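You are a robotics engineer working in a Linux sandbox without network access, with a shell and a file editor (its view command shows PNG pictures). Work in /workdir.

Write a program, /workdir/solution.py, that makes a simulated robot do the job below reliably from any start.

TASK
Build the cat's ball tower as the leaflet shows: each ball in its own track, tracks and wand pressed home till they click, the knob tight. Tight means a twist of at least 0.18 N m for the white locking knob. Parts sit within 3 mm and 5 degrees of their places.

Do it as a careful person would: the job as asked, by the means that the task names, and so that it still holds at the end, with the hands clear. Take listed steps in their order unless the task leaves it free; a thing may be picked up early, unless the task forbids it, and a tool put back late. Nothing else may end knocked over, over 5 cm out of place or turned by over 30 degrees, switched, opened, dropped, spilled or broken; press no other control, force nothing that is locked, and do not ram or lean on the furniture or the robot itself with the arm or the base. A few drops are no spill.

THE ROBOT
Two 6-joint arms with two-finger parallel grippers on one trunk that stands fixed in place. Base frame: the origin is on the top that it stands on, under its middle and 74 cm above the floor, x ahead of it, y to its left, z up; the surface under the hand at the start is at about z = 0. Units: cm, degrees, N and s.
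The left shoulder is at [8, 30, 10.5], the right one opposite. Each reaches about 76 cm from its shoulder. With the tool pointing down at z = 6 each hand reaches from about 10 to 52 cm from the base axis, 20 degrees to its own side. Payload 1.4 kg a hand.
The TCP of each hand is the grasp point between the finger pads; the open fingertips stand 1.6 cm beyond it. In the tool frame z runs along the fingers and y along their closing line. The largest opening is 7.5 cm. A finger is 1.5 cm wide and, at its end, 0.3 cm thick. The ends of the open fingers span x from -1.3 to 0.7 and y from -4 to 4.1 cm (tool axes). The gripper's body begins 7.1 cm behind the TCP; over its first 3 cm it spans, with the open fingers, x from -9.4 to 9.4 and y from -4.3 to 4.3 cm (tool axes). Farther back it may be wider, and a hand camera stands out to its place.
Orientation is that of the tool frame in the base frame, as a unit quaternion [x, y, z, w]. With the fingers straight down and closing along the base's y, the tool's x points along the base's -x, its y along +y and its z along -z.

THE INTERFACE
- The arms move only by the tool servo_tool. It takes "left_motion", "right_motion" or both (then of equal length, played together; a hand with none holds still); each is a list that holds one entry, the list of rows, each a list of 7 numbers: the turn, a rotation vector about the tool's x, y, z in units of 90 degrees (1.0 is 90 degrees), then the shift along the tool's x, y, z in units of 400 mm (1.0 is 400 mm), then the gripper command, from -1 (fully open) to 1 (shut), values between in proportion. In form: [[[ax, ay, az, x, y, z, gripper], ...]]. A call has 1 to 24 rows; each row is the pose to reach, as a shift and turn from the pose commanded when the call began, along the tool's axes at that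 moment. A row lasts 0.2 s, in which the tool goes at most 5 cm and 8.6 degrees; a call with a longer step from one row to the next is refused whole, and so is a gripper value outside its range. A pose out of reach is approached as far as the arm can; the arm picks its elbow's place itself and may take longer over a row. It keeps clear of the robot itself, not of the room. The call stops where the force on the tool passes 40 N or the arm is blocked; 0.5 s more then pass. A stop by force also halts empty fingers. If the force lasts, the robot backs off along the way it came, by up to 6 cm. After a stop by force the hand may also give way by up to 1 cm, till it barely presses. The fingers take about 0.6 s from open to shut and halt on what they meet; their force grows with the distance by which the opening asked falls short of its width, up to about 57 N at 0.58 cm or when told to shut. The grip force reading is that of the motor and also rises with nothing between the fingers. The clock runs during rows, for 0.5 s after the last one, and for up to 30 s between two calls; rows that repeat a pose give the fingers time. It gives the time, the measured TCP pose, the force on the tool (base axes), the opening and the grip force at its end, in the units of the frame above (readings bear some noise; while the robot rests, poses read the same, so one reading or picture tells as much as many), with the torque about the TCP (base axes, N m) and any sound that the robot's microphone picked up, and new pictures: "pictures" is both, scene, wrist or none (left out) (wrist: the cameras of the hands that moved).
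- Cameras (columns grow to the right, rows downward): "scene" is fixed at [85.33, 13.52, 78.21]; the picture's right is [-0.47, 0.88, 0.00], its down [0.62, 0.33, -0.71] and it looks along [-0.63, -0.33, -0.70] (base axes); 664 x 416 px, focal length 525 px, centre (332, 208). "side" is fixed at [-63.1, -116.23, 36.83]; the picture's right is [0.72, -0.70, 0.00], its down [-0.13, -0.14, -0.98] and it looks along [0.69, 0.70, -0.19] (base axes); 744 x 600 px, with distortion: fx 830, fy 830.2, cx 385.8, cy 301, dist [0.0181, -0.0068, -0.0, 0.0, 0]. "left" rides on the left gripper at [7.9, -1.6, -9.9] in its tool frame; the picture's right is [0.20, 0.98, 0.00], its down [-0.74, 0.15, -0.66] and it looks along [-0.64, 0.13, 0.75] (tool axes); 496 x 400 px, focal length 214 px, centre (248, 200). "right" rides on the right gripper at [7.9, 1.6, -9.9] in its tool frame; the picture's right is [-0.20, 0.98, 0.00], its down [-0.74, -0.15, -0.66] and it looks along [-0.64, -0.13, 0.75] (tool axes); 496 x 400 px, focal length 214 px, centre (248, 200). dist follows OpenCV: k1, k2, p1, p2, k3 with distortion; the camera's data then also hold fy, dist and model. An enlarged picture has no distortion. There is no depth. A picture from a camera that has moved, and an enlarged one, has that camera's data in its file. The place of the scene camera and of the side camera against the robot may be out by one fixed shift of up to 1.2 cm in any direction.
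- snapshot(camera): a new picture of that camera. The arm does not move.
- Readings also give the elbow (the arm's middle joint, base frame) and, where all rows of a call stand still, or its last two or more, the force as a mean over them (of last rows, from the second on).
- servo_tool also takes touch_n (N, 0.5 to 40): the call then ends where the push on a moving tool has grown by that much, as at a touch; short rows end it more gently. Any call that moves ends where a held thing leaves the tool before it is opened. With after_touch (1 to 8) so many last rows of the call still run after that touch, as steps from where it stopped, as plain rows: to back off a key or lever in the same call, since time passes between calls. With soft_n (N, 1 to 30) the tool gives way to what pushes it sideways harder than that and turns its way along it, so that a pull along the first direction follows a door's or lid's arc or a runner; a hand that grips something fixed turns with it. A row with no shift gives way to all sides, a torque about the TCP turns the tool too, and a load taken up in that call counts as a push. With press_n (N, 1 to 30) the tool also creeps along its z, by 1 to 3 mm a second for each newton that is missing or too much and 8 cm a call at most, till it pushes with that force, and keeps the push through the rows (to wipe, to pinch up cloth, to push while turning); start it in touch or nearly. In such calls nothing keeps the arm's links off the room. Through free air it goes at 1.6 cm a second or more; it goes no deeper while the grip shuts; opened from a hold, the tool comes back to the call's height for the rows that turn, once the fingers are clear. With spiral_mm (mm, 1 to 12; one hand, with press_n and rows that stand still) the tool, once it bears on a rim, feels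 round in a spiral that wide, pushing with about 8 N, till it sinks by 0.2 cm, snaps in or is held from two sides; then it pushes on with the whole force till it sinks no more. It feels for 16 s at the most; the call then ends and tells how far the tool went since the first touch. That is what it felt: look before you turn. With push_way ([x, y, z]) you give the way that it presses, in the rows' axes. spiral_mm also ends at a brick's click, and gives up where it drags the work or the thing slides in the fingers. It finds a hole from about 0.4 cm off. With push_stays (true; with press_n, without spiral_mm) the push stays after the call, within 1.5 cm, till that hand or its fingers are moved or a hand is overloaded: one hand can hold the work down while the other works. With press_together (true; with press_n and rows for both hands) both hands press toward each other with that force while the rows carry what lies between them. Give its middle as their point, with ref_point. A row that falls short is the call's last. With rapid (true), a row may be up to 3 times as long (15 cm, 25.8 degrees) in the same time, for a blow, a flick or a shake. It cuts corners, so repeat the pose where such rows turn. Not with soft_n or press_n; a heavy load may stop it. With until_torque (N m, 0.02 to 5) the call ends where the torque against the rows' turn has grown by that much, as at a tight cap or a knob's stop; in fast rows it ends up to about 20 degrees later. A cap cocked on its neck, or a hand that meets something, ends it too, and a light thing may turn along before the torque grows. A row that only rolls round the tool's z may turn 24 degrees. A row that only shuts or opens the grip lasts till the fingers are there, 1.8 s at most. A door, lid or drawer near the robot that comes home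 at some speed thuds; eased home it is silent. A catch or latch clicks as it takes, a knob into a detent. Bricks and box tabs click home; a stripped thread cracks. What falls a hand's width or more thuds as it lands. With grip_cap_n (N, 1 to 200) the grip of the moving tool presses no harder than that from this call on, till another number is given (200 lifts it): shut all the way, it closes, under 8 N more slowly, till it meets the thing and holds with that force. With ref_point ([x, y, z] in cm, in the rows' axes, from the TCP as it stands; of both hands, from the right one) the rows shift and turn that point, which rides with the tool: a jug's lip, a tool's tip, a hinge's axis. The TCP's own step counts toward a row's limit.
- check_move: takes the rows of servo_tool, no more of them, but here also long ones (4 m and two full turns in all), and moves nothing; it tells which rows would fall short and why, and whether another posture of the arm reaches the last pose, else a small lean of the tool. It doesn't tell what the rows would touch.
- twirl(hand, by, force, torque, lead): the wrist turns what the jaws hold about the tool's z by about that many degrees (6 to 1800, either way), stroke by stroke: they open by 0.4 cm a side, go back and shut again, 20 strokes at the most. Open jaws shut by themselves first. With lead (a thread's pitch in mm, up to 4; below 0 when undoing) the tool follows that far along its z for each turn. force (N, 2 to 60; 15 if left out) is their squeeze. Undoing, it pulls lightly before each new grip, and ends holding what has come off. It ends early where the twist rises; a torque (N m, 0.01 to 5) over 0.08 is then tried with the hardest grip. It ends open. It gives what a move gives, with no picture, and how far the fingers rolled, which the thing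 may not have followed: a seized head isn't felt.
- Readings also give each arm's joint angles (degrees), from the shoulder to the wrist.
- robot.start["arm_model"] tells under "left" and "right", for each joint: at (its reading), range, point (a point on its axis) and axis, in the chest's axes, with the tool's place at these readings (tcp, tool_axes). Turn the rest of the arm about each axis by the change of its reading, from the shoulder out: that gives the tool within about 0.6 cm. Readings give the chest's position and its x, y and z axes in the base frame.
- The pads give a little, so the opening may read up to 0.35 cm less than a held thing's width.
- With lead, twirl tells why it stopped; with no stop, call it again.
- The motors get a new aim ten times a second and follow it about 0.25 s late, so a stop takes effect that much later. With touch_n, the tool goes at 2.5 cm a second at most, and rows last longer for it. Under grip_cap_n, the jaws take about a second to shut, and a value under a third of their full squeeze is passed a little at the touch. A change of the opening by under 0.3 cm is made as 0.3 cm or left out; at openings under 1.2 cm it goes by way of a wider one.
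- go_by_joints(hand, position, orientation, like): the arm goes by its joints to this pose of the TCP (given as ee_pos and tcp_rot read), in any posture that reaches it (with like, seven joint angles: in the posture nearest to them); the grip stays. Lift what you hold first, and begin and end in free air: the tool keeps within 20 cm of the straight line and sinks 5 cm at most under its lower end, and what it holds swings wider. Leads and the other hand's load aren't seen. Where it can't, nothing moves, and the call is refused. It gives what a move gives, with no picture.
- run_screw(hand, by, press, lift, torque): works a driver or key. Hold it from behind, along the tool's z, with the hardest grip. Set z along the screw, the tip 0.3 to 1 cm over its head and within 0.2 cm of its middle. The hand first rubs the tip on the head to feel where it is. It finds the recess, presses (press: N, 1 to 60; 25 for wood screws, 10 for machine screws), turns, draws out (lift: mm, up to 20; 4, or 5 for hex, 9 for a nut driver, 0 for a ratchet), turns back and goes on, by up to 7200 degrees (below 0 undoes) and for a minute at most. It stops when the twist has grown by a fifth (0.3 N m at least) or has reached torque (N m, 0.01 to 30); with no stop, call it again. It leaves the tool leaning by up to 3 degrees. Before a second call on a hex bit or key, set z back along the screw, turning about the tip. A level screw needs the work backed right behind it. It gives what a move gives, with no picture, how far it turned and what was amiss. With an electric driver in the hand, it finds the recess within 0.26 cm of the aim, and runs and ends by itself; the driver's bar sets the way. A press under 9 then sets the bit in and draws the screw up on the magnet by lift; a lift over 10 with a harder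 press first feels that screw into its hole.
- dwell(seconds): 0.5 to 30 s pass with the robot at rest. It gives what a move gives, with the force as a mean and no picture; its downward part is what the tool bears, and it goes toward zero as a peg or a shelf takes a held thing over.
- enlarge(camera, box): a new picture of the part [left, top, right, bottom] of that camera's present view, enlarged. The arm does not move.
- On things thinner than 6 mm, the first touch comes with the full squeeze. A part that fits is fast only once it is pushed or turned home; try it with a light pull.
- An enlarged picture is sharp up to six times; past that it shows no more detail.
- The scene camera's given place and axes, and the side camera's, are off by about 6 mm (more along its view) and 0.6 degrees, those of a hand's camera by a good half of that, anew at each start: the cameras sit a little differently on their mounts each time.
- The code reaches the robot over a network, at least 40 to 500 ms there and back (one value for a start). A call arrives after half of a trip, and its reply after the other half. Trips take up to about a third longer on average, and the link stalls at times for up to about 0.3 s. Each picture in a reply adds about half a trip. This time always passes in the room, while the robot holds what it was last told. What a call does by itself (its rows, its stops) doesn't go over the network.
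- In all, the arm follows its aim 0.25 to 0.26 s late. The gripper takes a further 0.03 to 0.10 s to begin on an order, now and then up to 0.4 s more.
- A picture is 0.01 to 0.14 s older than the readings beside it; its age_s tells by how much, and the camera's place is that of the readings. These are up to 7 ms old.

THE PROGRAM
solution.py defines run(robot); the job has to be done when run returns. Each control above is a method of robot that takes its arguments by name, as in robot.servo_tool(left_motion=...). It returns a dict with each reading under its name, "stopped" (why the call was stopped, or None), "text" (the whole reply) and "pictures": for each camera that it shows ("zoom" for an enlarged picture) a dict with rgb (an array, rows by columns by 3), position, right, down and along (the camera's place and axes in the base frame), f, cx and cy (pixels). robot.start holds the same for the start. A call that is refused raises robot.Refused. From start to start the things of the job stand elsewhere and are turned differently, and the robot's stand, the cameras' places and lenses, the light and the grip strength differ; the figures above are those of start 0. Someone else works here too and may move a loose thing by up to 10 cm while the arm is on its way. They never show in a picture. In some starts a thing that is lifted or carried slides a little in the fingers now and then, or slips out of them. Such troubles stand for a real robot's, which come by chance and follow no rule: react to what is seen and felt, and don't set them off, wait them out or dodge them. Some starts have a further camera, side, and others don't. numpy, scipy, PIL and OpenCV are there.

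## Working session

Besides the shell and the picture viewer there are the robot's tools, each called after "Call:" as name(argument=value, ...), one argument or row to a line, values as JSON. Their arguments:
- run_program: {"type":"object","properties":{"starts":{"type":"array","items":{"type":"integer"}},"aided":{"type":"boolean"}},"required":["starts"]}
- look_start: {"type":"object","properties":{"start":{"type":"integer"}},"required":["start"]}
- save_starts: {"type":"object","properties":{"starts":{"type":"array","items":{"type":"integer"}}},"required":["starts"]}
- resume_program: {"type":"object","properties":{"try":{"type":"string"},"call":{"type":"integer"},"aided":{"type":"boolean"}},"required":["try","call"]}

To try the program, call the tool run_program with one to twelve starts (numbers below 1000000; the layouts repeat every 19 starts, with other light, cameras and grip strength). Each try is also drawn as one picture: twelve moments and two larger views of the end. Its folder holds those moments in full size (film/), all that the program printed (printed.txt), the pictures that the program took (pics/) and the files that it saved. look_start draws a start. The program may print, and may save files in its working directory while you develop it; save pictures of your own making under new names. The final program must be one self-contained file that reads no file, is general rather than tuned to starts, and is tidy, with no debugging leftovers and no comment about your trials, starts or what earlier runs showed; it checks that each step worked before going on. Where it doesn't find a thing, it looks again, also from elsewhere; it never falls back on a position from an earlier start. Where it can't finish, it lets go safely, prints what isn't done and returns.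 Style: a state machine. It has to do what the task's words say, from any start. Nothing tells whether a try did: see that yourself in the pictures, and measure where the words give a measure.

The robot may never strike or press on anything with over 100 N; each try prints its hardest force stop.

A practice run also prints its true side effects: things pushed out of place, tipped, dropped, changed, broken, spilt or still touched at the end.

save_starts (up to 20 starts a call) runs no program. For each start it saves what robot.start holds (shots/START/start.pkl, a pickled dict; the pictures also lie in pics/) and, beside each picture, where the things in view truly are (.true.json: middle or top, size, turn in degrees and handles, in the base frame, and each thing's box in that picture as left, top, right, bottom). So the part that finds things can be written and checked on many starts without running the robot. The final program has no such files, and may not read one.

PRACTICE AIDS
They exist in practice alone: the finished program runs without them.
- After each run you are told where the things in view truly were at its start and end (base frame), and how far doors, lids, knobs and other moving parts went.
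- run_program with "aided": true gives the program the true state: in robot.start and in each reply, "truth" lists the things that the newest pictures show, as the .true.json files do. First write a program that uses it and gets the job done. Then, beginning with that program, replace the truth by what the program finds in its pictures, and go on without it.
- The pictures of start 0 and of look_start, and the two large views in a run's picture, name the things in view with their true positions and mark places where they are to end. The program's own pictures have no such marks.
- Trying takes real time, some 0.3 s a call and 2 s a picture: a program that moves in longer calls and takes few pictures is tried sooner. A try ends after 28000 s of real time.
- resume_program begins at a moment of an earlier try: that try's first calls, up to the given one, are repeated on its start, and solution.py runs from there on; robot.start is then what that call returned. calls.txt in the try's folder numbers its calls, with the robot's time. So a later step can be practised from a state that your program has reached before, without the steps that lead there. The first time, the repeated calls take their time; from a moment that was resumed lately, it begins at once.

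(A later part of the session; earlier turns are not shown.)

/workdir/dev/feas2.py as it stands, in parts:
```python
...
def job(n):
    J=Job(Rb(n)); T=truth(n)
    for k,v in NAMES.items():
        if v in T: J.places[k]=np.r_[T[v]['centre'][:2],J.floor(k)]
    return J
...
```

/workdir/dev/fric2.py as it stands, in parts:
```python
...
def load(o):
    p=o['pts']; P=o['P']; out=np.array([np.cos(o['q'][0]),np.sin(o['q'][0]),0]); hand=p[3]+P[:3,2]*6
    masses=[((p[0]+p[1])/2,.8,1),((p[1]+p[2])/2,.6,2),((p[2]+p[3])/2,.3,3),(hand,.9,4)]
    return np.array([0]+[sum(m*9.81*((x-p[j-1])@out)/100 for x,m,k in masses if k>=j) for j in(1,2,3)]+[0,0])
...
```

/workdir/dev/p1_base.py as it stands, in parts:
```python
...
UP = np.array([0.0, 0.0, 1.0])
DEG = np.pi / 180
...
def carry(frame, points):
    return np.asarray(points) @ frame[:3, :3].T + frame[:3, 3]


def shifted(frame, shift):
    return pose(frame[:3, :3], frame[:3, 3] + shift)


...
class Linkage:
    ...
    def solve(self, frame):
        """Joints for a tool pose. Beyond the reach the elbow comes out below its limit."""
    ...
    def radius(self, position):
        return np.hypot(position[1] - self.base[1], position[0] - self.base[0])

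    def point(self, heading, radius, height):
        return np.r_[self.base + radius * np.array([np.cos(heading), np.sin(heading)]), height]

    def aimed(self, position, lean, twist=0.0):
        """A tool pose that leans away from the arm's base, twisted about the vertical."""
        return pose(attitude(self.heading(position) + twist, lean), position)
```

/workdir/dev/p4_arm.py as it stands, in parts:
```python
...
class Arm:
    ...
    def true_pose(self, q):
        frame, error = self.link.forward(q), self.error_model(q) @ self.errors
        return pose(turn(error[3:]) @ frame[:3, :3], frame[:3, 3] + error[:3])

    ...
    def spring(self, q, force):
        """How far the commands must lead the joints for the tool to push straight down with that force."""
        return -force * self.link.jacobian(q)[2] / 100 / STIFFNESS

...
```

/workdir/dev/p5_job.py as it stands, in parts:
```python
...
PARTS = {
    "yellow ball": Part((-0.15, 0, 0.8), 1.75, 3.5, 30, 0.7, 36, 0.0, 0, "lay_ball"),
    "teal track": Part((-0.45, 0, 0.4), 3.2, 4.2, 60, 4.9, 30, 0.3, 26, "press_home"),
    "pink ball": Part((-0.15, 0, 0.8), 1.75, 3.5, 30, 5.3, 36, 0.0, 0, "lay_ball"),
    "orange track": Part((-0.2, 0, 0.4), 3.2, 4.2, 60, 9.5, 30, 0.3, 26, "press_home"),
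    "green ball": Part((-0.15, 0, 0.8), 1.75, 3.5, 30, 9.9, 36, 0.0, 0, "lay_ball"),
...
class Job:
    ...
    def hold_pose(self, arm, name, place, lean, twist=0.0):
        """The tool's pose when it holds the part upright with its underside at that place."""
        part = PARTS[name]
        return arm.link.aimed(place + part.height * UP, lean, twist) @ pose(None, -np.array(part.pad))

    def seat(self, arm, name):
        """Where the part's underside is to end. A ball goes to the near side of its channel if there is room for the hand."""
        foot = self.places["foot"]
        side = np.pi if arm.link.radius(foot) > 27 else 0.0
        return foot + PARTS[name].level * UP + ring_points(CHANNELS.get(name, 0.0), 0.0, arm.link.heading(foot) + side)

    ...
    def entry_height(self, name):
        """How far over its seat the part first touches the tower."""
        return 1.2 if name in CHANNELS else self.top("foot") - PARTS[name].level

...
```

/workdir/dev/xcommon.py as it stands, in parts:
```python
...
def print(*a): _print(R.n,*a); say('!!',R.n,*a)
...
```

```bash
cd /workdir/runs; ls -d 0[23]* | sed 's/_.*//' | uniq -c | tr '\n' ' '; echo; for d in 02[4-9]_* 03*; do if [ -s $d/printed.txt ]; then l=$(grep -v "knob is tight\|tower is built" $d/printed.txt | cut -c1-70 | head -4 | tr '\n' '|'); [ -n "$l" ] && echo "$d $l"; fi; done; ls 035_start8005
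```

```text
      3 020       1 021       6 022       1 023      12 024       8 025       6 026       2 027      12 028       6 029      12 030      12 031       2 032      12 033      12 034      12 035 
024_start32 527 insert: the foot is not where it was|573 verify: the foot is not where it was|648 approach: the wand is not where it was|710 approach: the wand is not where it was|
024_start39 137 carry_over: the foot is not where it was|
026_start100 43 DROP wand mode 1 from [ 37.74 -25.94  20.15] before ([38.5, -42.8, |59 DROP knob mode 0 from [ 27.85 -41.3   14.02] before ([29.2, -41.5, |77 DROP cover mode 1 from [35.62 31.15 17.25] before ([35.9, 34.5, 3.0|95 DROP green ball mode 1 from [ 23.33 -17.68  13.14] before ([21.5, -|
026_start101 44 DROP wand mode 1 from [ 34.19 -38.8   20.04] before ([39.8, -63.7, |66 DROP knob mode 1 from [ 33.23 -52.47  18.05] before ([30.4, -63.5, |87 DROP cover mode 0 from [37.13  1.82  6.58] before ([37.4, 2.1, 3.8]|105 DROP green ball mode 1 from [ 24.06 -40.91  12.67] before ([21.2, |
026_start102 45 DROP wand mode 0 from [ 38.49 -63.03  18.31] before ([39.4, -63.4, |53 fail knob Trouble('the knob is not where it was')|78 DROP cover mode 1 from [35.31  2.52 16.99] before ([32.8, 14.7, 4.1|94 DROP green ball mode 0 from [ 19.04 -47.47   9.13] before ([20.4, -|
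026_start103 47 DROP wand mode 1 from [ 39.38 -13.95  20.67] before ([37.3, -24.2, |70 DROP knob mode 1 from [ 30.07 -14.75  19.87] before ([27.5, -23.3, |88 DROP cover mode 1 from [37.06 22.55 16.87] before ([38.6, 46.0, 3.1|109 DROP green ball mode 1 from [23.07 -2.35 12.15] before ([18.6, -7.|
026_start104 43 DROP wand mode 0 from [ 37.58 -21.68  20.26] before ([38.1, -21.7, |59 DROP knob mode 0 from [ 27.81 -22.51   6.5 ] before ([28.5, -22.7, |78 DROP cover mode 0 from [38.87 51.99 12.3 ] before ([38.7, 52.0, 3.1|97 DROP green ball mode 0 from [17.61 -8.57  7.97] before ([17.6, -8.3|
026_start105 41 DROP wand mode 0 from [ 34.2  -23.62  11.84] before ([35.3, -23.3, |67 DROP knob mode 1 from [33.43 -0.62 18.63] before ([26.1, -22.6, 4.5|91 DROP cover mode 1 from [38.63 32.07 17.03] before ([37.8, 47.5, 3.3|111 DROP green ball mode 0 from [16.48 -7.99  7.29] before ([17.2, -7.|
027_start100 36 grip lean 32 gap 2.33 5.2 ([38.7, -42.7, 5.2], 0, -95.0)|38 lift lean 32 gap 2.33 5.4 ([38.6, -42.7, 9.6], 2, -95.0)|40 tilt lean 57 gap 2.33 5.4 ([39.8, -43.2, 10.2], 23, -96.0)|42 tilt lean 82 gap 2.33 5.4 ([40.9, -43.6, 11.1], 48, -100.0)|
027_start103 34 grip lean 40 gap 2.31 5.3 ([37.1, -24.2, 5.2], 0, -91.0)|36 lift lean 40 gap 2.34 5.7 ([37.1, -24.1, 10.0], 1, -91.0)|38 tilt lean 65 gap 2.31 5.0 ([38.1, -23.9, 10.9], 24, -89.0)|40 tilt lean 90 gap 2.31 5.4 ([39.0, -23.6, 11.6], 49, -86.0)|
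028_start103 40 align: the foot is not where it was|51 carry_over: the foot is not where it was|62 carry_over: the yellow ball is not yet over its seat|64 carry_over: the foot is not where it was|
028_start108 88 approach: something is in the way to the pink ball|238 approach: something is in the way to the knob|720 approach: something is in the way to the wand|763 carry_over: the foot is not where it was|
028_start109 179 approach: something is in the way to the cover|582 insert: the wand does not find its seat|
028_start110 101 approach: something is in the way to the pink ball|528 approach: something is in the way to the wand|
028_start112 177 approach: the cover has moved|187 approach: something is in the way to the cover|
028_start113 185 carry_over: the cover is not in the fingers|215 carry_over: the cover is not in the fingers|
028_start116 57 verify: the yellow ball is not seen in its place|
029_start121 117 approach: the orange track has moved|127 approach: something is in the way to the orange track|
030_start133 approach: the orange track has moved|
030_start135 verify: the yellow ball is not seen in its place|insert: the wand does not find its seat|
030_start138 insert: the wand does not find its seat|
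031_start1201 carry_over: the foot is not where it was|carry_over: the foot is not where it was|carry_over: the foot is not where it was|carry_over: the foot is not where it was|
031_start142 approach: the knob is not where it was|
031_start144 carry_over: the foot is not where it was|
031_start146 insert: the wand does not find its seat|
031_start2302 approach: the cover is not where it was|
031_start3403 verify: the yellow ball is not seen in its place|insert: the wand does not find its seat|
032_start1201 186 carry_over: the foot is not where it was|197 carry_over: the foot is not where it was|208 carry_over: the foot is not where it was|219 carry_over: the foot is not where it was|
032_start3403 52 verify: the yellow ball is not seen in its place|201 carry_over: the cover is not in the fingers|279 approach: the knob is not where it was|
033_start1201 573 insert: the wand does not find its seat|
033_start7007 67 carry_over: the teal track is not in the fingers|157 grasp: the fingers have missed the orange track|
033_start7009 183 approach: the cover has moved|
034_start20020 128 approach: the orange track has moved|
034_start53023 64 carry_over: the teal track is not in the fingers|
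034_start7013 56 verify: the yellow ball is not seen in its place|
034_start7016 205 approach: the knob is not where it was|
034_start7017 58 carry_over: the foot is not where it was|78 carry_over: the foot is not where it was|98 carry_over: the foot is not where it was|
035_start8005 123 carry_over: the foot is not where it was|128 carry_over: the orange track is not yet over its seat|130 carry_over: the orange track is not yet over its seat|132 carry_over: the orange track is not yet over its seat|
035_start8009 45 carry_over: the yellow ball is not yet over its seat|
035_start8011 61 carry_over: the teal track is not in the fingers|153 approach: the orange track has moved|
calls.txt
check.pkl
film
film.png
fit000.jpg
fit001.jpg
fit002.jpg
fit003.jpg
fit004.jpg
fit005.jpg
fit006.jpg
fit007.jpg
fit008.jpg
fit009.jpg
fit010.jpg
fit011.jpg
fit012.jpg
fit013.jpg
fit014.jpg
fit015.jpg
fit016.jpg
fit017.jpg
fit018.jpg
fit019.jpg
fit020.jpg
fit021.jpg
fit022.jpg
fit023.jpg
fit024.jpg
fit025.jpg
fit026.jpg
fit027.jpg
fit028.jpg
fit029.jpg
fit030.jpg
fit031.jpg
fit032.jpg
fit033.jpg
fit034.jpg
fit035.jpg
fit036.jpg
fit037.jpg
fit038.jpg
fit039.jpg
fit040.jpg
fit041.jpg
fit042.jpg
fit043.jpg
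fit044.jpg
fit045.jpg
fit046.jpg
fit047.jpg
fit048.jpg
fit049.jpg
fit050.jpg
fit051.jpg
fit052.jpg
fit053.jpg
fit054.jpg
fit055.jpg
fit056.jpg
fit057.jpg
fit058.jpg
fit059.jpg
fit060.jpg
fit061.jpg
fit062.jpg
fit063.jpg
fit064.jpg
fit065.jpg
fit066.jpg
fit067.jpg
fit068.jpg
fit069.jpg
fit070.jpg
fit071.jpg
fit072.jpg
fit073.jpg
fit074.jpg
fit075.jpg
fit076.jpg
fit077.jpg
fit078.jpg
fit079.jpg
fit080.jpg
fit081.jpg
fit082.jpg
fit083.jpg
fit084.jpg
fit085.jpg
fit086.jpg
fit087.jpg
fit088.jpg
fit089.jpg
fit090.jpg
fit091.jpg
fit092.jpg
fit093.jpg
fit094.jpg
fit095.jpg
fit096.jpg
fit097.jpg
fit098.jpg
fit099.jpg
fits.pkl
log.pkl
pics
printed.txt
say.txt
solution.py
```

```bash
cd /workdir/dev; cat feas2.py; cat xdebug.py
```

```text
import pickle,json,glob
exec(''.join(open(f).read() for f in ('p1_base.py','p3_vision.py','p4_arm.py','p5_job.py')))
np.set_printoptions(precision=1,suppress=True,linewidth=200)
class Rb:
    def __init__(s,n): s.start=pickle.load(open(f'../shots/{n}/start.pkl','rb'))
def truth(n):
    T={}
    for f in glob.glob(f'../shots/{n}/pics/*.true.json'):
        d=json.load(open(f))
        for t in (d if isinstance(d,list) else d.get('things',d.get('truth'))): T[t['name']]=t
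    return T
NAMES={'foot':'purple track foot','yellow ball':'yellow track ball','pink ball':'pink track ball','green ball':'green track ball','cover':'blue track cover','teal track':'teal track','orange track':'orange track','knob':'white locking knob','wand':'red teaser wand'}
def job(n):
    J=Job(Rb(n)); T=truth(n)
    for k,v in NAMES.items():
        if v in T: J.places[k]=np.r_[T[v]['centre'][:2],J.floor(k)]
    return J
K=np.array([80,80,80,10,10,10.])
if __name__=='__main__':
  for n in range(19):
    J=job(n)
    for arm in J.arms.values():
        r=arm.link.radius(J.places['foot'])
        if r>56: continue
        out=[]
        for lean in range(20,75,5):
            P=J.hold_pose(arm,'wand',J.seat(arm,'wand'),lean*DEG); q=arm.solve(P)
            if min(arm.ease(P),arm.ease(shifted(P,2*UP)))<0: out.append('  .   ');continue
            Fm=0
            for F in range(2,42,2):
                c=q+arm.link.jacobian(q)[2]*-F/100/K
                if arm.ease(arm.link.forward(c))<-1.5: break
                Fm=F
            g='wand' in J.places and arm.ease(J.hold_pose(arm,'wand',J.places['wand'],lean*DEG))>0
            out.append('%d:%2d%s'%(lean,Fm,'g' if g else ' '))
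        print('%2d %-5s r %.0f rw %.0f'%(n,arm.hand,r,arm.link.radius(J.places['wand']) if 'wand' in J.places else -1),' '.join(out))
  print(arm.link.low/DEG,arm.link.high/DEG,arm.link.drop,arm.link.tool,arm.link.upper,arm.link.fore,arm.link.shoulder_up,arm.link.shoulder_out)

_Fit=Fit; SPY=[None]; FITS=[]
class Fit(_Fit):
    def __init__(s,picture,shapes,guess,spread,riders=()):
        _Fit.__init__(s,picture,shapes,guess,spread,riders)
        R=SPY[0]; p=picture
        im=np.clip(p.rgb*(1-.3*p.hidden[...,None])+p.hidden[...,None]*[30,0,0],0,255).astype(np.uint8)
        for q in p.project(carry(s.frame,s.points)):
            x,y=(q+.5).astype(int)
            if 0<=x<im.shape[1] and 0<=y<im.shape[0]: im[y,x]=(255,255,0)
        t=f'{R.n} {shapes[0].colour}{len(shapes)} sup {s.support:.2f} col {s.colour:.2f} seen {len(s.points)/100:.2f} sd {s.doubt:.2f} {s.tilt_doubt/DEG:.2f}'
        cv2.putText(im,t,(3,14),0,.45,(255,255,0)); cv2.imwrite(f'fit{len(FITS):03d}.jpg',im[:,:,::-1])
        FITS.append(dict(n=R.n,text=t,frame=s.frame,guess=guess,spread=spread,change=s.change,data=p.data,camera=p.camera,tool=getattr(p,'tool',None),hidden=np.packbits(p.hidden>0),shapes=[(x.colour,x.bottom) for x in shapes],riders=[(x.colour,x.bottom) for x in riders]))
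        say(f'  fit{len(FITS)-1}',t,s.frame[:3,3],'axis',np.degrees(s.frame[:2,2]),'chg',s.change[:3])
_pi=Picture.__init__
def _pinit(s,d): _pi(s,d); s.data={k:v for k,v in d.items()}
Picture.__init__=_pinit
LINES=[]
def say(*a): LINES.append(' '.join(str(x) for x in a))
def dump(R):
    R.save(); open('say.txt','w').write('\n'.join(LINES)+'\n')
    for f in FITS:
        if 'rgb' in f['data']: f['data']={k:v for k,v in f['data'].items() if k!='rgb'}
    pickle.dump(FITS,open('fits.pkl','wb'))

CHECK={}
def checkpoint(J,R,state):
    def flat(o,skip): return {k:v for k,v in vars(o).items() if k not in skip}
    CHECK[R.n]=pickle.dumps(dict(state=state,job=flat(J,('robot','arms','arm')),hand=J.arm.hand,truth=R.truth,arms={h:flat(a,('robot','link','lens')) for h,a in J.arms.items()},
        start={**{k:v for k,v in R.first.items() if k!='pictures'},'pictures':{h:{**R.first['pictures'][h],'rgb':None} for h in HANDS}}))
    pickle.dump(CHECK,open('check.pkl','wb'))
def restore(R):
    import base64
    c=pickle.loads(base64.b64decode(RESUME)); now=R.start
    for h in HANDS: c['start']['pictures'][h]['rgb']=np.zeros((400,496,3),np.uint8)
    R.start=R.first=c['start']; J=Job(R); vars(J).update(c['job']); J.arm=J.arms[c['hand']]; R.truth=c['truth']; R.n=RESUME_N
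    for h in HANDS: vars(J.arms[h]).update(c['arms'][h])
    return J,c['state']
```

```bash
cd /workdir/dev; cat > feas3.py <<'E'
exec(open('feas2.py').read().split("if __name__")[0])
J=job(6); arm=J.arms['right']; print(J.places['foot'], arm.link.low/DEG,arm.link.high/DEG)
names=list(PARTS)
for r in list(range(10,20))+[22,25,35,40,45,50,55,60,65,68,70]:
    J.places['foot']=arm.link.point(20*DEG,r,0); out=[]
    for i,name in enumerate(names):
        J.built=names[:i]; best=(-99,0,0)
        for lean in np.arange(0,PARTS[name].lean+1,2)*DEG:
            seated=J.hold_pose(arm,name,J.seat(arm,name),lean); q=arm.solve(seated)
            pushed=arm.true_pose(q+arm.spring(q,PARTS[name].push))
            ease=min(arm.ease(seated),arm.ease(pushed)+1,arm.ease(shifted(seated,(J.entry_height(name)+1)*UP)))
            best=max(best,(min(ease,9),-lean/DEG))
        out.append('%5.1f/%2d'%(best[0],-best[1]))
    print(r,' '.join(out))
print('grip of the top')
for r in [10,11,12,13,14,15,45,50,55,60,63,66,68,70]:
    out=[]
    for z in (3.9,8.1,12.7,15.5,17.8):
        best=(-99,)
        for lean in np.arange(-20,70,2)*DEG:
          for tw in np.radians([0,45,90,120,150,180]):
            P=arm.link.aimed(arm.link.point(20*DEG,r,z),lean,tw)
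            best=max(best,(min(arm.ease(P),arm.ease(shifted(P,3.6*UP)),5),-tw/DEG,-abs(lean)/DEG,lean/DEG))
        out.append('%5.1f/%3d/%3d'%(best[0],best[3],-best[1]))
    print(r,' '.join(out))
for n in range(19):
    J=job(n); f=J.places['foot']; print(n,f[:2],['%.0f'%a.link.radius(f) for a in J.arms.values()],end=' | ')
E
python feas3.py
```

```text
[ 23.7 -30.1   0. ] [-140.   -88.    13.8  -88.   -88.  -118. ] [140. 118. 175.  88.  88. 118.]
10  -3.6/ 0 -14.1/ 0  -3.0/ 0  -6.8/ 0  -1.0/ 0  -4.5/18  -3.5/20 -11.7/46
11  -0.9/ 0 -12.3/ 0  -0.9/ 0  -5.5/ 0   0.6/ 0  -3.4/18  -2.7/20  -8.6/50
12   1.8/ 0 -10.5/ 0   1.3/ 0  -4.1/ 0   2.3/ 0  -2.3/18  -1.7/18  -5.3/54
13   4.5/ 0  -8.5/ 0   3.6/ 0  -2.7/ 0   4.0/ 0  -1.1/18  -0.4/18  -3.8/54
14   7.2/ 0  -6.3/ 0   5.8/ 0  -1.2/ 0   5.5/ 2   0.1/18   0.7/18  -2.9/50
15   9.0/ 0  -4.3/ 0   8.0/ 0   0.4/ 0   7.1/ 2   1.5/18   1.8/18  -1.8/50
16   9.0/ 0  -2.2/ 0   9.0/ 0   2.0/ 0   8.9/ 4   2.9/18   3.1/18  -0.5/48
17   9.0/ 0  -0.1/ 0   9.0/ 0   3.7/ 0   9.0/ 4   4.2/18   4.1/18   0.8/46
18   9.0/ 0   2.0/ 0   9.0/ 0   5.2/ 2   9.0/ 4   5.6/20   5.1/20   1.6/46
19   9.0/ 0   4.2/ 0   9.0/ 0   6.4/ 4   9.0/ 4   7.3/20   6.6/20   3.0/44
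22   9.0/ 0   9.0/ 0   9.0/ 0   9.0/ 6   9.0/ 4   9.0/20   9.0/20   6.2/44
25   9.0/ 0   9.0/ 0   9.0/ 0   9.0/ 6   9.0/ 6   9.0/18   9.0/18   9.0/42
35   9.0/ 0   9.0/ 0   9.0/ 0   9.0/10   9.0/ 6   9.0/18   9.0/18   9.0/36
40   9.0/ 0   9.0/ 6   9.0/ 0   9.0/12   9.0/ 8   9.0/22   9.0/22   9.0/36
45   9.0/ 0   9.0/12   9.0/ 4   9.0/18   9.0/12   9.0/26   9.0/26   9.0/40
50   9.0/ 2   9.0/22   9.0/10   9.0/28   9.0/18   9.0/36   9.0/36   9.0/48
55   9.0/12   7.2/29   9.0/20 -14.7/29   9.0/28 -15.5/36   1.2/40   7.7/54
60   9.0/24 -27.4/29   9.0/29 -37.7/29   7.0/36 -37.4/36 -31.0/40 -22.2/54
65   9.0/34 -45.6/29   0.9/36 -52.4/29 -26.8/36 -51.5/36 -46.8/40 -40.1/54
68   1.3/36 -54.1/29 -24.5/36 -60.0/29 -38.4/36 -58.9/36 -54.6/40 -48.3/54
70 -18.7/36 -59.3/29 -33.5/36 -64.7/29 -44.7/36 -63.5/36 -59.4/40 -53.3/54
grip of the top
10   2.0/-20/119   0.7/  0/ 90  -1.6/ 20/ 45  -4.7/ 12/  0  -2.8/ 24/  0
11   4.7/-20/119   2.1/ -2/ 90   0.1/ 22/ 45  -3.6/ 12/  0  -1.7/ 24/  0
12   5.0/  0/ 90   3.4/ -2/ 90   1.8/ 24/ 45  -2.4/ 12/  0  -0.7/ 24/  0
13   5.0/  0/ 90   4.7/ -2/ 90   3.4/ 22/ 45  -1.2/ 12/  0   0.4/ 24/  0
14   5.0/  0/ 90   5.0/  0/ 90   4.8/ 22/ 45   0.1/ 28/ 45   1.7/ 22/  0
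15   5.0/  0/ 90   5.0/  0/ 90   5.0/ 18/ 45   1.9/ 29/ 45   3.0/ 24/  0
45   5.0/  6/  0   5.0/ 12/  0   5.0/ 18/  0   5.0/ 22/  0   5.0/ 26/  0
50   5.0/ 18/  0   5.0/ 22/  0   5.0/ 28/  0   5.0/ 32/  0   5.0/ 36/  0
55   5.0/ 28/  0   5.0/ 32/  0   5.0/ 38/  0   5.0/ 42/  0   5.0/ 46/  0
60   5.0/ 40/  0   5.0/ 44/  0   5.0/ 48/  0   5.0/ 52/  0   5.0/ 54/  0
63   5.0/ 46/  0   5.0/ 50/  0   5.0/ 54/  0   5.0/ 58/  0   5.0/ 59/  0
66   5.0/ 52/  0   5.0/ 56/  0   5.0/ 62/  0   5.0/ 64/  0   5.0/ 68/  0
68   5.0/ 58/  0   5.0/ 62/  0   5.0/ 66/  0   4.6/ 68/  0  -2.3/ 68/  0
70   5.0/ 64/  0   5.0/ 66/  0   0.5/ 68/  0 -14.0/ 68/  0 -21.0/ 68/  0
0 [ 24.6 -23.1] ['56', '20'] | 1 [24.8 13.3] ['25', '47'] | 2 [28.8  8.1] ['32', '44'] | 3 [ 23.7 -21.9] ['55', '19'] | 4 [30.5 -5.6] ['43', '35'] | 5 [23.7 -4.4] ['39', '31'] | 6 [ 23.7 -30.1] ['63', '18'] | 7 [ 27.8 -25.6] ['60', '22'] | 8 [28.7 11.6] ['29', '47'] | 9 [24.4 17.8] ['22', '51'] | 10 [30.4 16.8] ['28', '53'] | 11 [26.2 14.2] ['26', '49'] | 12 [ 24.  -24.3] ['57', '19'] | 13 [25.  15.8] ['24', '50'] | 14 [ 29.  -23.5] ['58', '24'] | 15 [28.9 17.9] ['26', '53'] | 16 [ 24.1 -21.9] ['55', '20'] | 17 [ 29.2 -28.4] ['63', '23'] | 18 [ 29.8 -23.1] ['58', '25'] | 
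```

```bash
cd /workdir/runs/035_start8005; tail -n 8 calls.txt; python - <<'E'
import pickle,numpy as np
np.set_printoptions(precision=2,suppress=True,linewidth=200)
L=pickle.load(open('log.pkl','rb'))
for e in L:
    if e['n'] in(122,124,127,129,151,152,153,154,155) and e['name']=='servo_tool':
        k=e['args']; rows=np.array(k['right_motion'][0]); print(e['n'],len(rows),{a:b for a,b in k.items() if a!='right_motion'})
        print((rows*[90,90,90,40,40,40,1])[[0,1,2,-1]]); r=e['rep']; print(r['right_ee_pos'],r['right_joint angles'],r['stopped'],r['clock']); print([l for l in r['text'].split('\n') if not l.startswith(('left','right_','chest','clock'))])
E
```

```text
148 254.9 s enlarge
149 256.8 s servo_tool
150 257.1 s enlarge
151 259.0 s servo_tool
152 261.7 s servo_tool
153 263.4 s servo_tool
154 265.6 s servo_tool
155 270.2 s servo_tool
122 21 {}
[[ -0.02  -0.99  -0.01   0.03  -0.01  -1.68   1.  ]
 [ -0.04  -1.98   0.01   0.05  -0.02  -3.37   1.  ]
 [  0.22  -2.98   0.     0.08  -0.11  -5.05   1.  ]
 [ -1.7    2.67 -37.47  21.69   9.62  -9.51   1.  ]]
[25.16, -30.48, 16.14] [0.2, -10.9, 0.0, 105.6, 81.4, 91.6, -1.1] None 226.6
["right joints allow a turn about the tool's z of: [80.0, -80.0]"]
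124 6 {}
[[ 0.02 -0.63  0.01 -0.83 -0.04 -0.77  1.  ]
 [-0.81  0.12  1.42  1.69  0.55 -0.54  1.  ]
 [-1.62  0.28  1.69  3.41  0.95 -0.61  1.  ]
 [-1.62  0.28  1.69  3.41  0.95 -0.61  1.  ]]
[24.13, -30.05, 16.69] [1.0, -14.4, 0.0, 106.9, 82.0, 91.3, 0.3] None 230.1
['right hand out of reach, approached as far as the arm can: row 3 (row 3: joint 4 at its end (1 is at the shoulder); short by 1.8 cm and 1.0 degrees)', "right joints allow a turn about the tool's z of: [30.0, -30.0]"]
127 8 {}
[[  0.     0.     0.     0.     0.     0.     1.  ]
 [ -0.79   1.43  -4.13   1.4    1.29  -0.14   1.  ]
 [ -1.49   2.95  -9.55   2.86   2.27  -0.27   1.  ]
 [ -2.7    4.54 -17.97   5.38   3.92   0.08   1.  ]]
[24.07, -29.94, 16.73] [1.6, -15.0, 0.0, 107.1, 81.8, 91.7, 0.3] None 232.4
['right hand out of reach, approached as far as the arm can: row 2 (row 2: joint 4 at its end (1 is at the shoulder); short by 1.6 cm and 4.0 degrees)', "right joints allow a turn about the tool's z of: [30.0, -30.0]"]
129 9 {}
[[ -0.     0.68  -0.01  -0.32  -0.04  -2.23   1.  ]
 [ -0.86  -1.72  -2.8    1.14   1.42  -1.93   1.  ]
 [ -1.87  -3.34  -6.76   2.54   2.56  -2.1    1.  ]
 [ -2.54   6.02 -16.17   5.54   4.06  -3.05   1.  ]]
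[24.07, -29.93, 16.71] [1.7, -15.0, 0.0, 107.2, 81.7, 91.7, 0.3] None 235.0
['right hand out of reach, approached as far as the arm can: row 1 (row 1: joint 4 at its end (1 is at the shoulder); short by 2.2 cm and 1.0 degrees)', "right joints allow a turn about the tool's z of: [30.0, -30.0]"]
151 22 {}
[[ -0.    -3.97  -0.02  -0.02  -0.    -1.79   1.  ]
 [  1.37  -6.95   1.36  -0.13  -0.32  -3.28   1.  ]
 [  2.    -7.33   5.13  -2.29  -1.65  -2.74   1.  ]
 [  1.03   7.04  38.01  -8.67 -20.91  10.08   1.  ]]
[24.07, -29.84, 16.71] [1.9, -15.1, 0.0, 107.2, 81.7, 91.6, 0.3] None 259.0
['right hand out of reach, approached as far as the arm can: row 1 (row 1: joint 4 at its end (1 is at the shoulder); short by 1.5 cm and 3.0 degrees)', "right joints allow a turn about the tool's z of: [30.0, -30.0]"]
152 24 {'touch_n': 6}
[[ 0.03 -0.66  0.39 -0.1  -0.12 -0.08  1.  ]
 [ 0.07 -0.57  0.76 -0.25 -0.24  0.06  1.  ]
 [ 0.1  -0.48  1.14 -0.4  -0.37  0.19  1.  ]
 [ 0.68 -0.9   9.   -4.29 -3.53  2.22  1.  ]]
[24.26, -30.21, 16.66] [0.1, -14.6, 0.0, 106.9, 81.5, 90.9, 0.4] stopped in row 8 (right hand): the force on the tool changed by as much as was asked; the commanded pose now lies on the row's line, as far along as the tool got 261.7
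["right joints allow a turn about the tool's z of: [130.0, -130.0]", "stopped in row 8 (right hand): the force on the tool changed by as much as was asked; the commanded pose now lies on the row's line, as far along as the tool got"]
153 4 {}
[[ 0.    0.    0.    0.    0.    0.   -0.52]
 [ 0.    0.    0.    0.    0.    0.   -0.52]
 [ 0.    0.    0.    0.    0.    0.   -0.52]
 [ 0.    0.    0.    0.    0.    0.   -0.52]]
[24.26, -30.2, 16.66] [0.1, -14.6, 0.0, 106.9, 81.5, 90.9, 0.4] None 263.4
["right joints allow a turn about the tool's z of: [130.0, -130.0]"]
154 7 {}
[[-0.02 -2.54  0.04 -0.04 -0.02 -1.37 -0.52]
 [-0.03 -4.32  0.06 -0.1  -0.03 -2.17 -0.52]
 [ 0.7  -6.1   0.13 -0.16 -0.26 -2.97 -0.52]
 [ 0.6  -9.67  0.43 -0.29 -0.07 -4.56 -0.52]]
[24.03, -30.15, 20.55] [0.4, -20.0, 0.0, 101.4, 84.2, 91.2, 0.8] None 265.6
["right joints allow a turn about the tool's z of: [130.0, -120.0]"]
155 19 {}
[[  0.     0.    -0.    -0.     0.     0.    -0.52]
 [  1.57  -0.05   5.86  -1.22  -1.95   0.63  -0.52]
 [  2.94   0.45  11.03  -1.51  -3.8    0.77  -0.52]
 [  9.81  11.11  68.43   9.57 -23.58   3.15  -0.52]]
[15.1, -53.55, 16.77] [-69.0, 2.2, 0.0, 92.0, 81.6, 90.2, 1.1] None 270.2
["right joints allow a turn about the tool's z of: [120.0, -120.0]"]
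```

```bash
cd /workdir/dev; cat > ../solution.py <<'E'
import numpy as np
def ex(r): return [l for l in r['text'].split('\n') if not l.startswith(('left','right_','chest','clock'))]
def run(robot):
    def row(ry=0,x=0,z=0): return [0,ry/90,0,x/40,0,z/40,1]
    for k in (dict(),dict(z=-1.8),dict(ry=-4,z=-1.8),dict(ry=-4),dict(x=-0.5),dict(x=-1),dict(x=-2),dict(z=1),dict(x=.5)):
        print(k,ex(robot.check_move(right_motion=[[row(**k)]])))
    for k in (dict(),dict(x=-0.5),dict(x=-0.5),dict(x=-0.5),dict(x=-0.5),dict(x=-0.5),dict(x=-0.5)):
        r=robot.servo_tool(right_motion=[[row(**k)]*3]); print(k,r['right_ee_pos'],r['right_joint angles'],ex(r))
    for rows in ([row(x=1.5*i) for i in range(1,6)],[row()]*3,[row(x=-1)]*3,[row(x=-1)]*3,[row(x=-1)]*3):
        r=robot.servo_tool(right_motion=[rows]); print(r['right_ee_pos'],r['right_joint angles'],ex(r))
E
```

```text
(no output)
```

Call:
resume_program(
  try="035_start8005",
  call=150,
  aided=true,
)

```text
start 8005: the program ran to its end; ended at 276 s after 21 calls; force stops 0; side effects: bt upper is still touched; bt foot is still touched; picture: runs/036_start8005/film.png
truly, at the start (base frame, cm): purple track foot middle [23.7, -30.1, 3.0], turned -86.0 degrees; yellow track ball middle [21.3, -55.6, 2.2], turned -89.0 degrees; pink track ball middle [21.4, -63.6, 2.2], turned -89.0 degrees; green track ball middle [21.2, -47.6, 2.2], turned -89.0 degrees; blue track cover middle [37.2, 2.1, 1.3], turned -109.0 degrees; teal track middle [22.0, -2.6, 3.2], turned -109.0 degrees; orange track middle [34.7, -50.5, 4.1], turned -89.0 degrees; white locking knob middle [30.4, -63.5, 1.7], turned -89.0 degrees; red teaser wand middle [39.9, -63.9, 5.2], turned -89.0 degrees; ball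 tower leaflet middle [57.9, -25.3, 13.3], turned -90.0 degrees; purple t-shirt middle [59.2, 23.8, 4.4], its own corners (two of the hem, then the upper outer ends) [[49.8, 23.0, 0.3], [60.2, 25.6, 0.2], [51.1, 10.9, 1.2], [52.3, 29.7, 0.1]], the middle of its top edge [70.2, 20.6, 0.5], 12% lying open; grey ball tray middle [30.8, -55.5, 0.9], turned -89.0 degrees; white track tray middle [27.9, -1.0, 0.6], turned -109.0 degrees; game token middle [80.0, -40.0, -0.3], turned 90.0 degrees; game token middle [80.0, -40.0, -0.8], turned 60.0 degrees; game token middle [80.0, -40.0, -1.2], turned 30.0 degrees
truly, at the end (base frame, cm): purple track foot middle [18.3, -26.5, 3.0], turned -86.0 degrees; yellow track ball middle [25.0, -26.0, 2.5], turned -27.0 degrees; pink track ball middle [23.8, -26.5, 7.1], turned -7.0 degrees; green track ball middle [21.2, -47.6, 2.2], turned -89.0 degrees; blue track cover middle [37.2, 2.1, 1.3], turned -109.0 degrees; teal track middle [18.3, -26.5, 7.7], turned -170.0 degrees; orange track middle [25.1, -29.8, 13.9], turned -58.0 degrees; white locking knob middle [30.4, -63.5, 1.7], turned -89.0 degrees; red teaser wand middle [39.9, -63.9, 5.2], turned -89.0 degrees; grey ball tray middle [30.8, -55.5, 0.9], turned -89.0 degrees; white track tray middle [27.9, -1.0, 0.6], turned -109.0 degrees; ball tower leaflet middle [57.9, -25.3, 13.3], turned -90.0 degrees
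truly, parts that move: brown mailer right front ear turns from 90 (shut) to 0 (open) degrees: -0 at the start, -0 to -0 on the way, -0 at the end
 at its end (1 is at the shoulder); short by 1.8 cm and 0.0 degrees; no clear posture reaches the last pose from here; it does with the tool turned by [11.0, -10.0, 0.0] degrees about the base axes)']
{'ry': -4, 'z': -1.8} ['right hand would fall short: row 1 (row 1: joint 4 at its end (1 is at the shoulder); short by 1.6 cm and 3.0 degrees; no clear posture reaches the last pose from here; it does with the tool turned by [11.0, -10.0, 0.0] degrees about the base axes)']
{'ry': -4} ['every row is in reach']
{'x': -0.5} ['every row is in reach']
{'x': -1} ['every row is in reach']
{'x': -2} ['every row is in reach']
{'z': 1} ['every row is in reach']
{'x': 0.5} ['every row is in reach']
{} [24.05, -29.86, 16.67] [1.9, -15.0, 0.0, 107.3, 81.7, 91.6, 0.3] ["right joints allow a turn about the tool's z of: [30.0, -30.0]"]
{'x': -0.5} [24.08, -29.85, 16.64] [1.9, -14.9, 0.0, 107.2, 81.7, 91.6, 0.3] ["right joints allow a turn about the tool's z of: [40.0, -50.0]"]
{'x': -0.5} [24.23, -29.81, 16.5] [1.9, -13.7, 0.0, 106.9, 81.9, 91.6, 0.4] ["right joints allow a turn about the tool's z of: [50.0, -60.0]"]
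{'x': -0.5} [24.35, -29.83, 16.4] [1.9, -12.6, 0.0, 106.3, 82.4, 91.6, 0.4] ["right joints allow a turn about the tool's z of: [60.0, -60.0]"]
{'x': -0.5} [24.47, -29.83, 16.31] [1.9, -11.5, 0.0, 105.7, 82.8, 91.6, 0.4] ["right joints allow a turn about the tool's z of: [70.0, -70.0]"]
{'x': -0.5} [24.62, -29.74, 16.31] [1.9, -10.3, 0.0, 104.9, 83.4, 91.3, 0.4] ["right joints allow a turn about the tool's z of: [70.0, -80.0]"]
{'x': -0.5} [24.8, -29.59, 16.37] [1.9, -9.5, 0.0, 104.2, 83.7, 90.8, 0.4] ["right joints allow a turn about the tool's z of: [80.0, -80.0]"]
[24.04, -29.6, 16.96] [1.8, -16.2, 0.0, 107.4, 81.3, 90.8, 0.3] ['right hand out of reach, approached as far as the arm can: row 3 (row 3: joint 4 at its end (1 is at the shoulder); short by 0.8 cm and 0.0 degrees)', "right joints allow a turn about the tool's z of: [30.0, -30.0]"]
[24.04, -29.61, 16.93] [1.8, -16.2, 0.0, 107.5, 81.2, 90.8, 0.3] ["right joints allow a turn about the tool's z of: [30.0, -30.0]"]
[24.22, -29.63, 16.63] [1.9, -15.1, 0.0, 107.4, 81.2, 90.9, 0.4] ["right joints allow a turn about the tool's z of: [50.0, -50.0]"]
[24.45, -29.61, 16.28] [1.9, -13.0, 0.0, 106.9, 81.5, 90.8, 0.4] ["right joints allow a turn about the tool's z of: [60.0, -70.0]"]
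[24.66, -29.6, 16.15] [1.9, -10.9, 0.0, 105.7, 82.5, 90.8, 0.4] ["right joints allow a turn about the tool's z of: [80.0, -80.0]"]
```

```bash
cd /workdir/dev; cat > slides.py <<'E'
import sys,glob,pickle,re
exec(''.join(open(f).read() for f in ('p1_base.py','p3_vision.py','p4_arm.py','p5_job.py')))
np.set_printoptions(precision=2,suppress=True,linewidth=200)
oor=Counter()
for d in sorted(sum((glob.glob(f'../runs/{r}_*') for r in sys.argv[1:]),[])):
    try: C=pickle.load(open(d+'/check.pkl','rb')); L=pickle.load(open(d+'/log.pkl','rb'))
    except Exception: continue
    for e in L:
        if 'out of reach' in e['rep']['text']: oor[(d[8:],e['tag'])]+=1
    seen=set()
    for n in sorted(C):
        c=pickle.loads(C[n]); j=c['job']
        if j['held'] is None or c['state'] not in('align','insert','press_home','carry_over'): continue
        p=PARTS[j['name']]; off=carry(j['held'],p.height*UP)-p.pad
        if np.linalg.norm(off)>0.7 and j['name'] not in seen: seen.add(j['name']); print(d[8:],n,c['state'],j['name'],off)
print(oor)
E
python slides.py 028 029 032 033 034 035
```

```text
028_start109 597 insert wand [ 0.35  0.07 -0.83]
028_start110 43 align yellow ball [0.19 0.02 0.69]
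028_start110 163 carry_over orange track [ 0.54 -0.    0.72]
028_start115 215 align knob [-0.6   0.08 -0.44]
028_start116 556 carry_over wand [ 0.69 -0.    0.2 ]
029_start121 163 align orange track [-0.08  0.03  1.62]
032_start3403 139 align orange track [0.37 0.01 1.45]
033_start7002 67 align teal track [ 0.21 -0.04  0.7 ]
034_start7013 131 align orange track [0.39 0.01 1.29]
035_start8001 174 align green ball [-0.66  0.11 -0.27]
035_start8005 128 carry_over orange track [0.1  0.   2.22]
Counter({('035_start8005', 'carry_over'): 12, ('033_start7002', 'approach'): 1, ('035_start8005', 'search'): 1, ('035_start8005', 'give_up'): 1})
```

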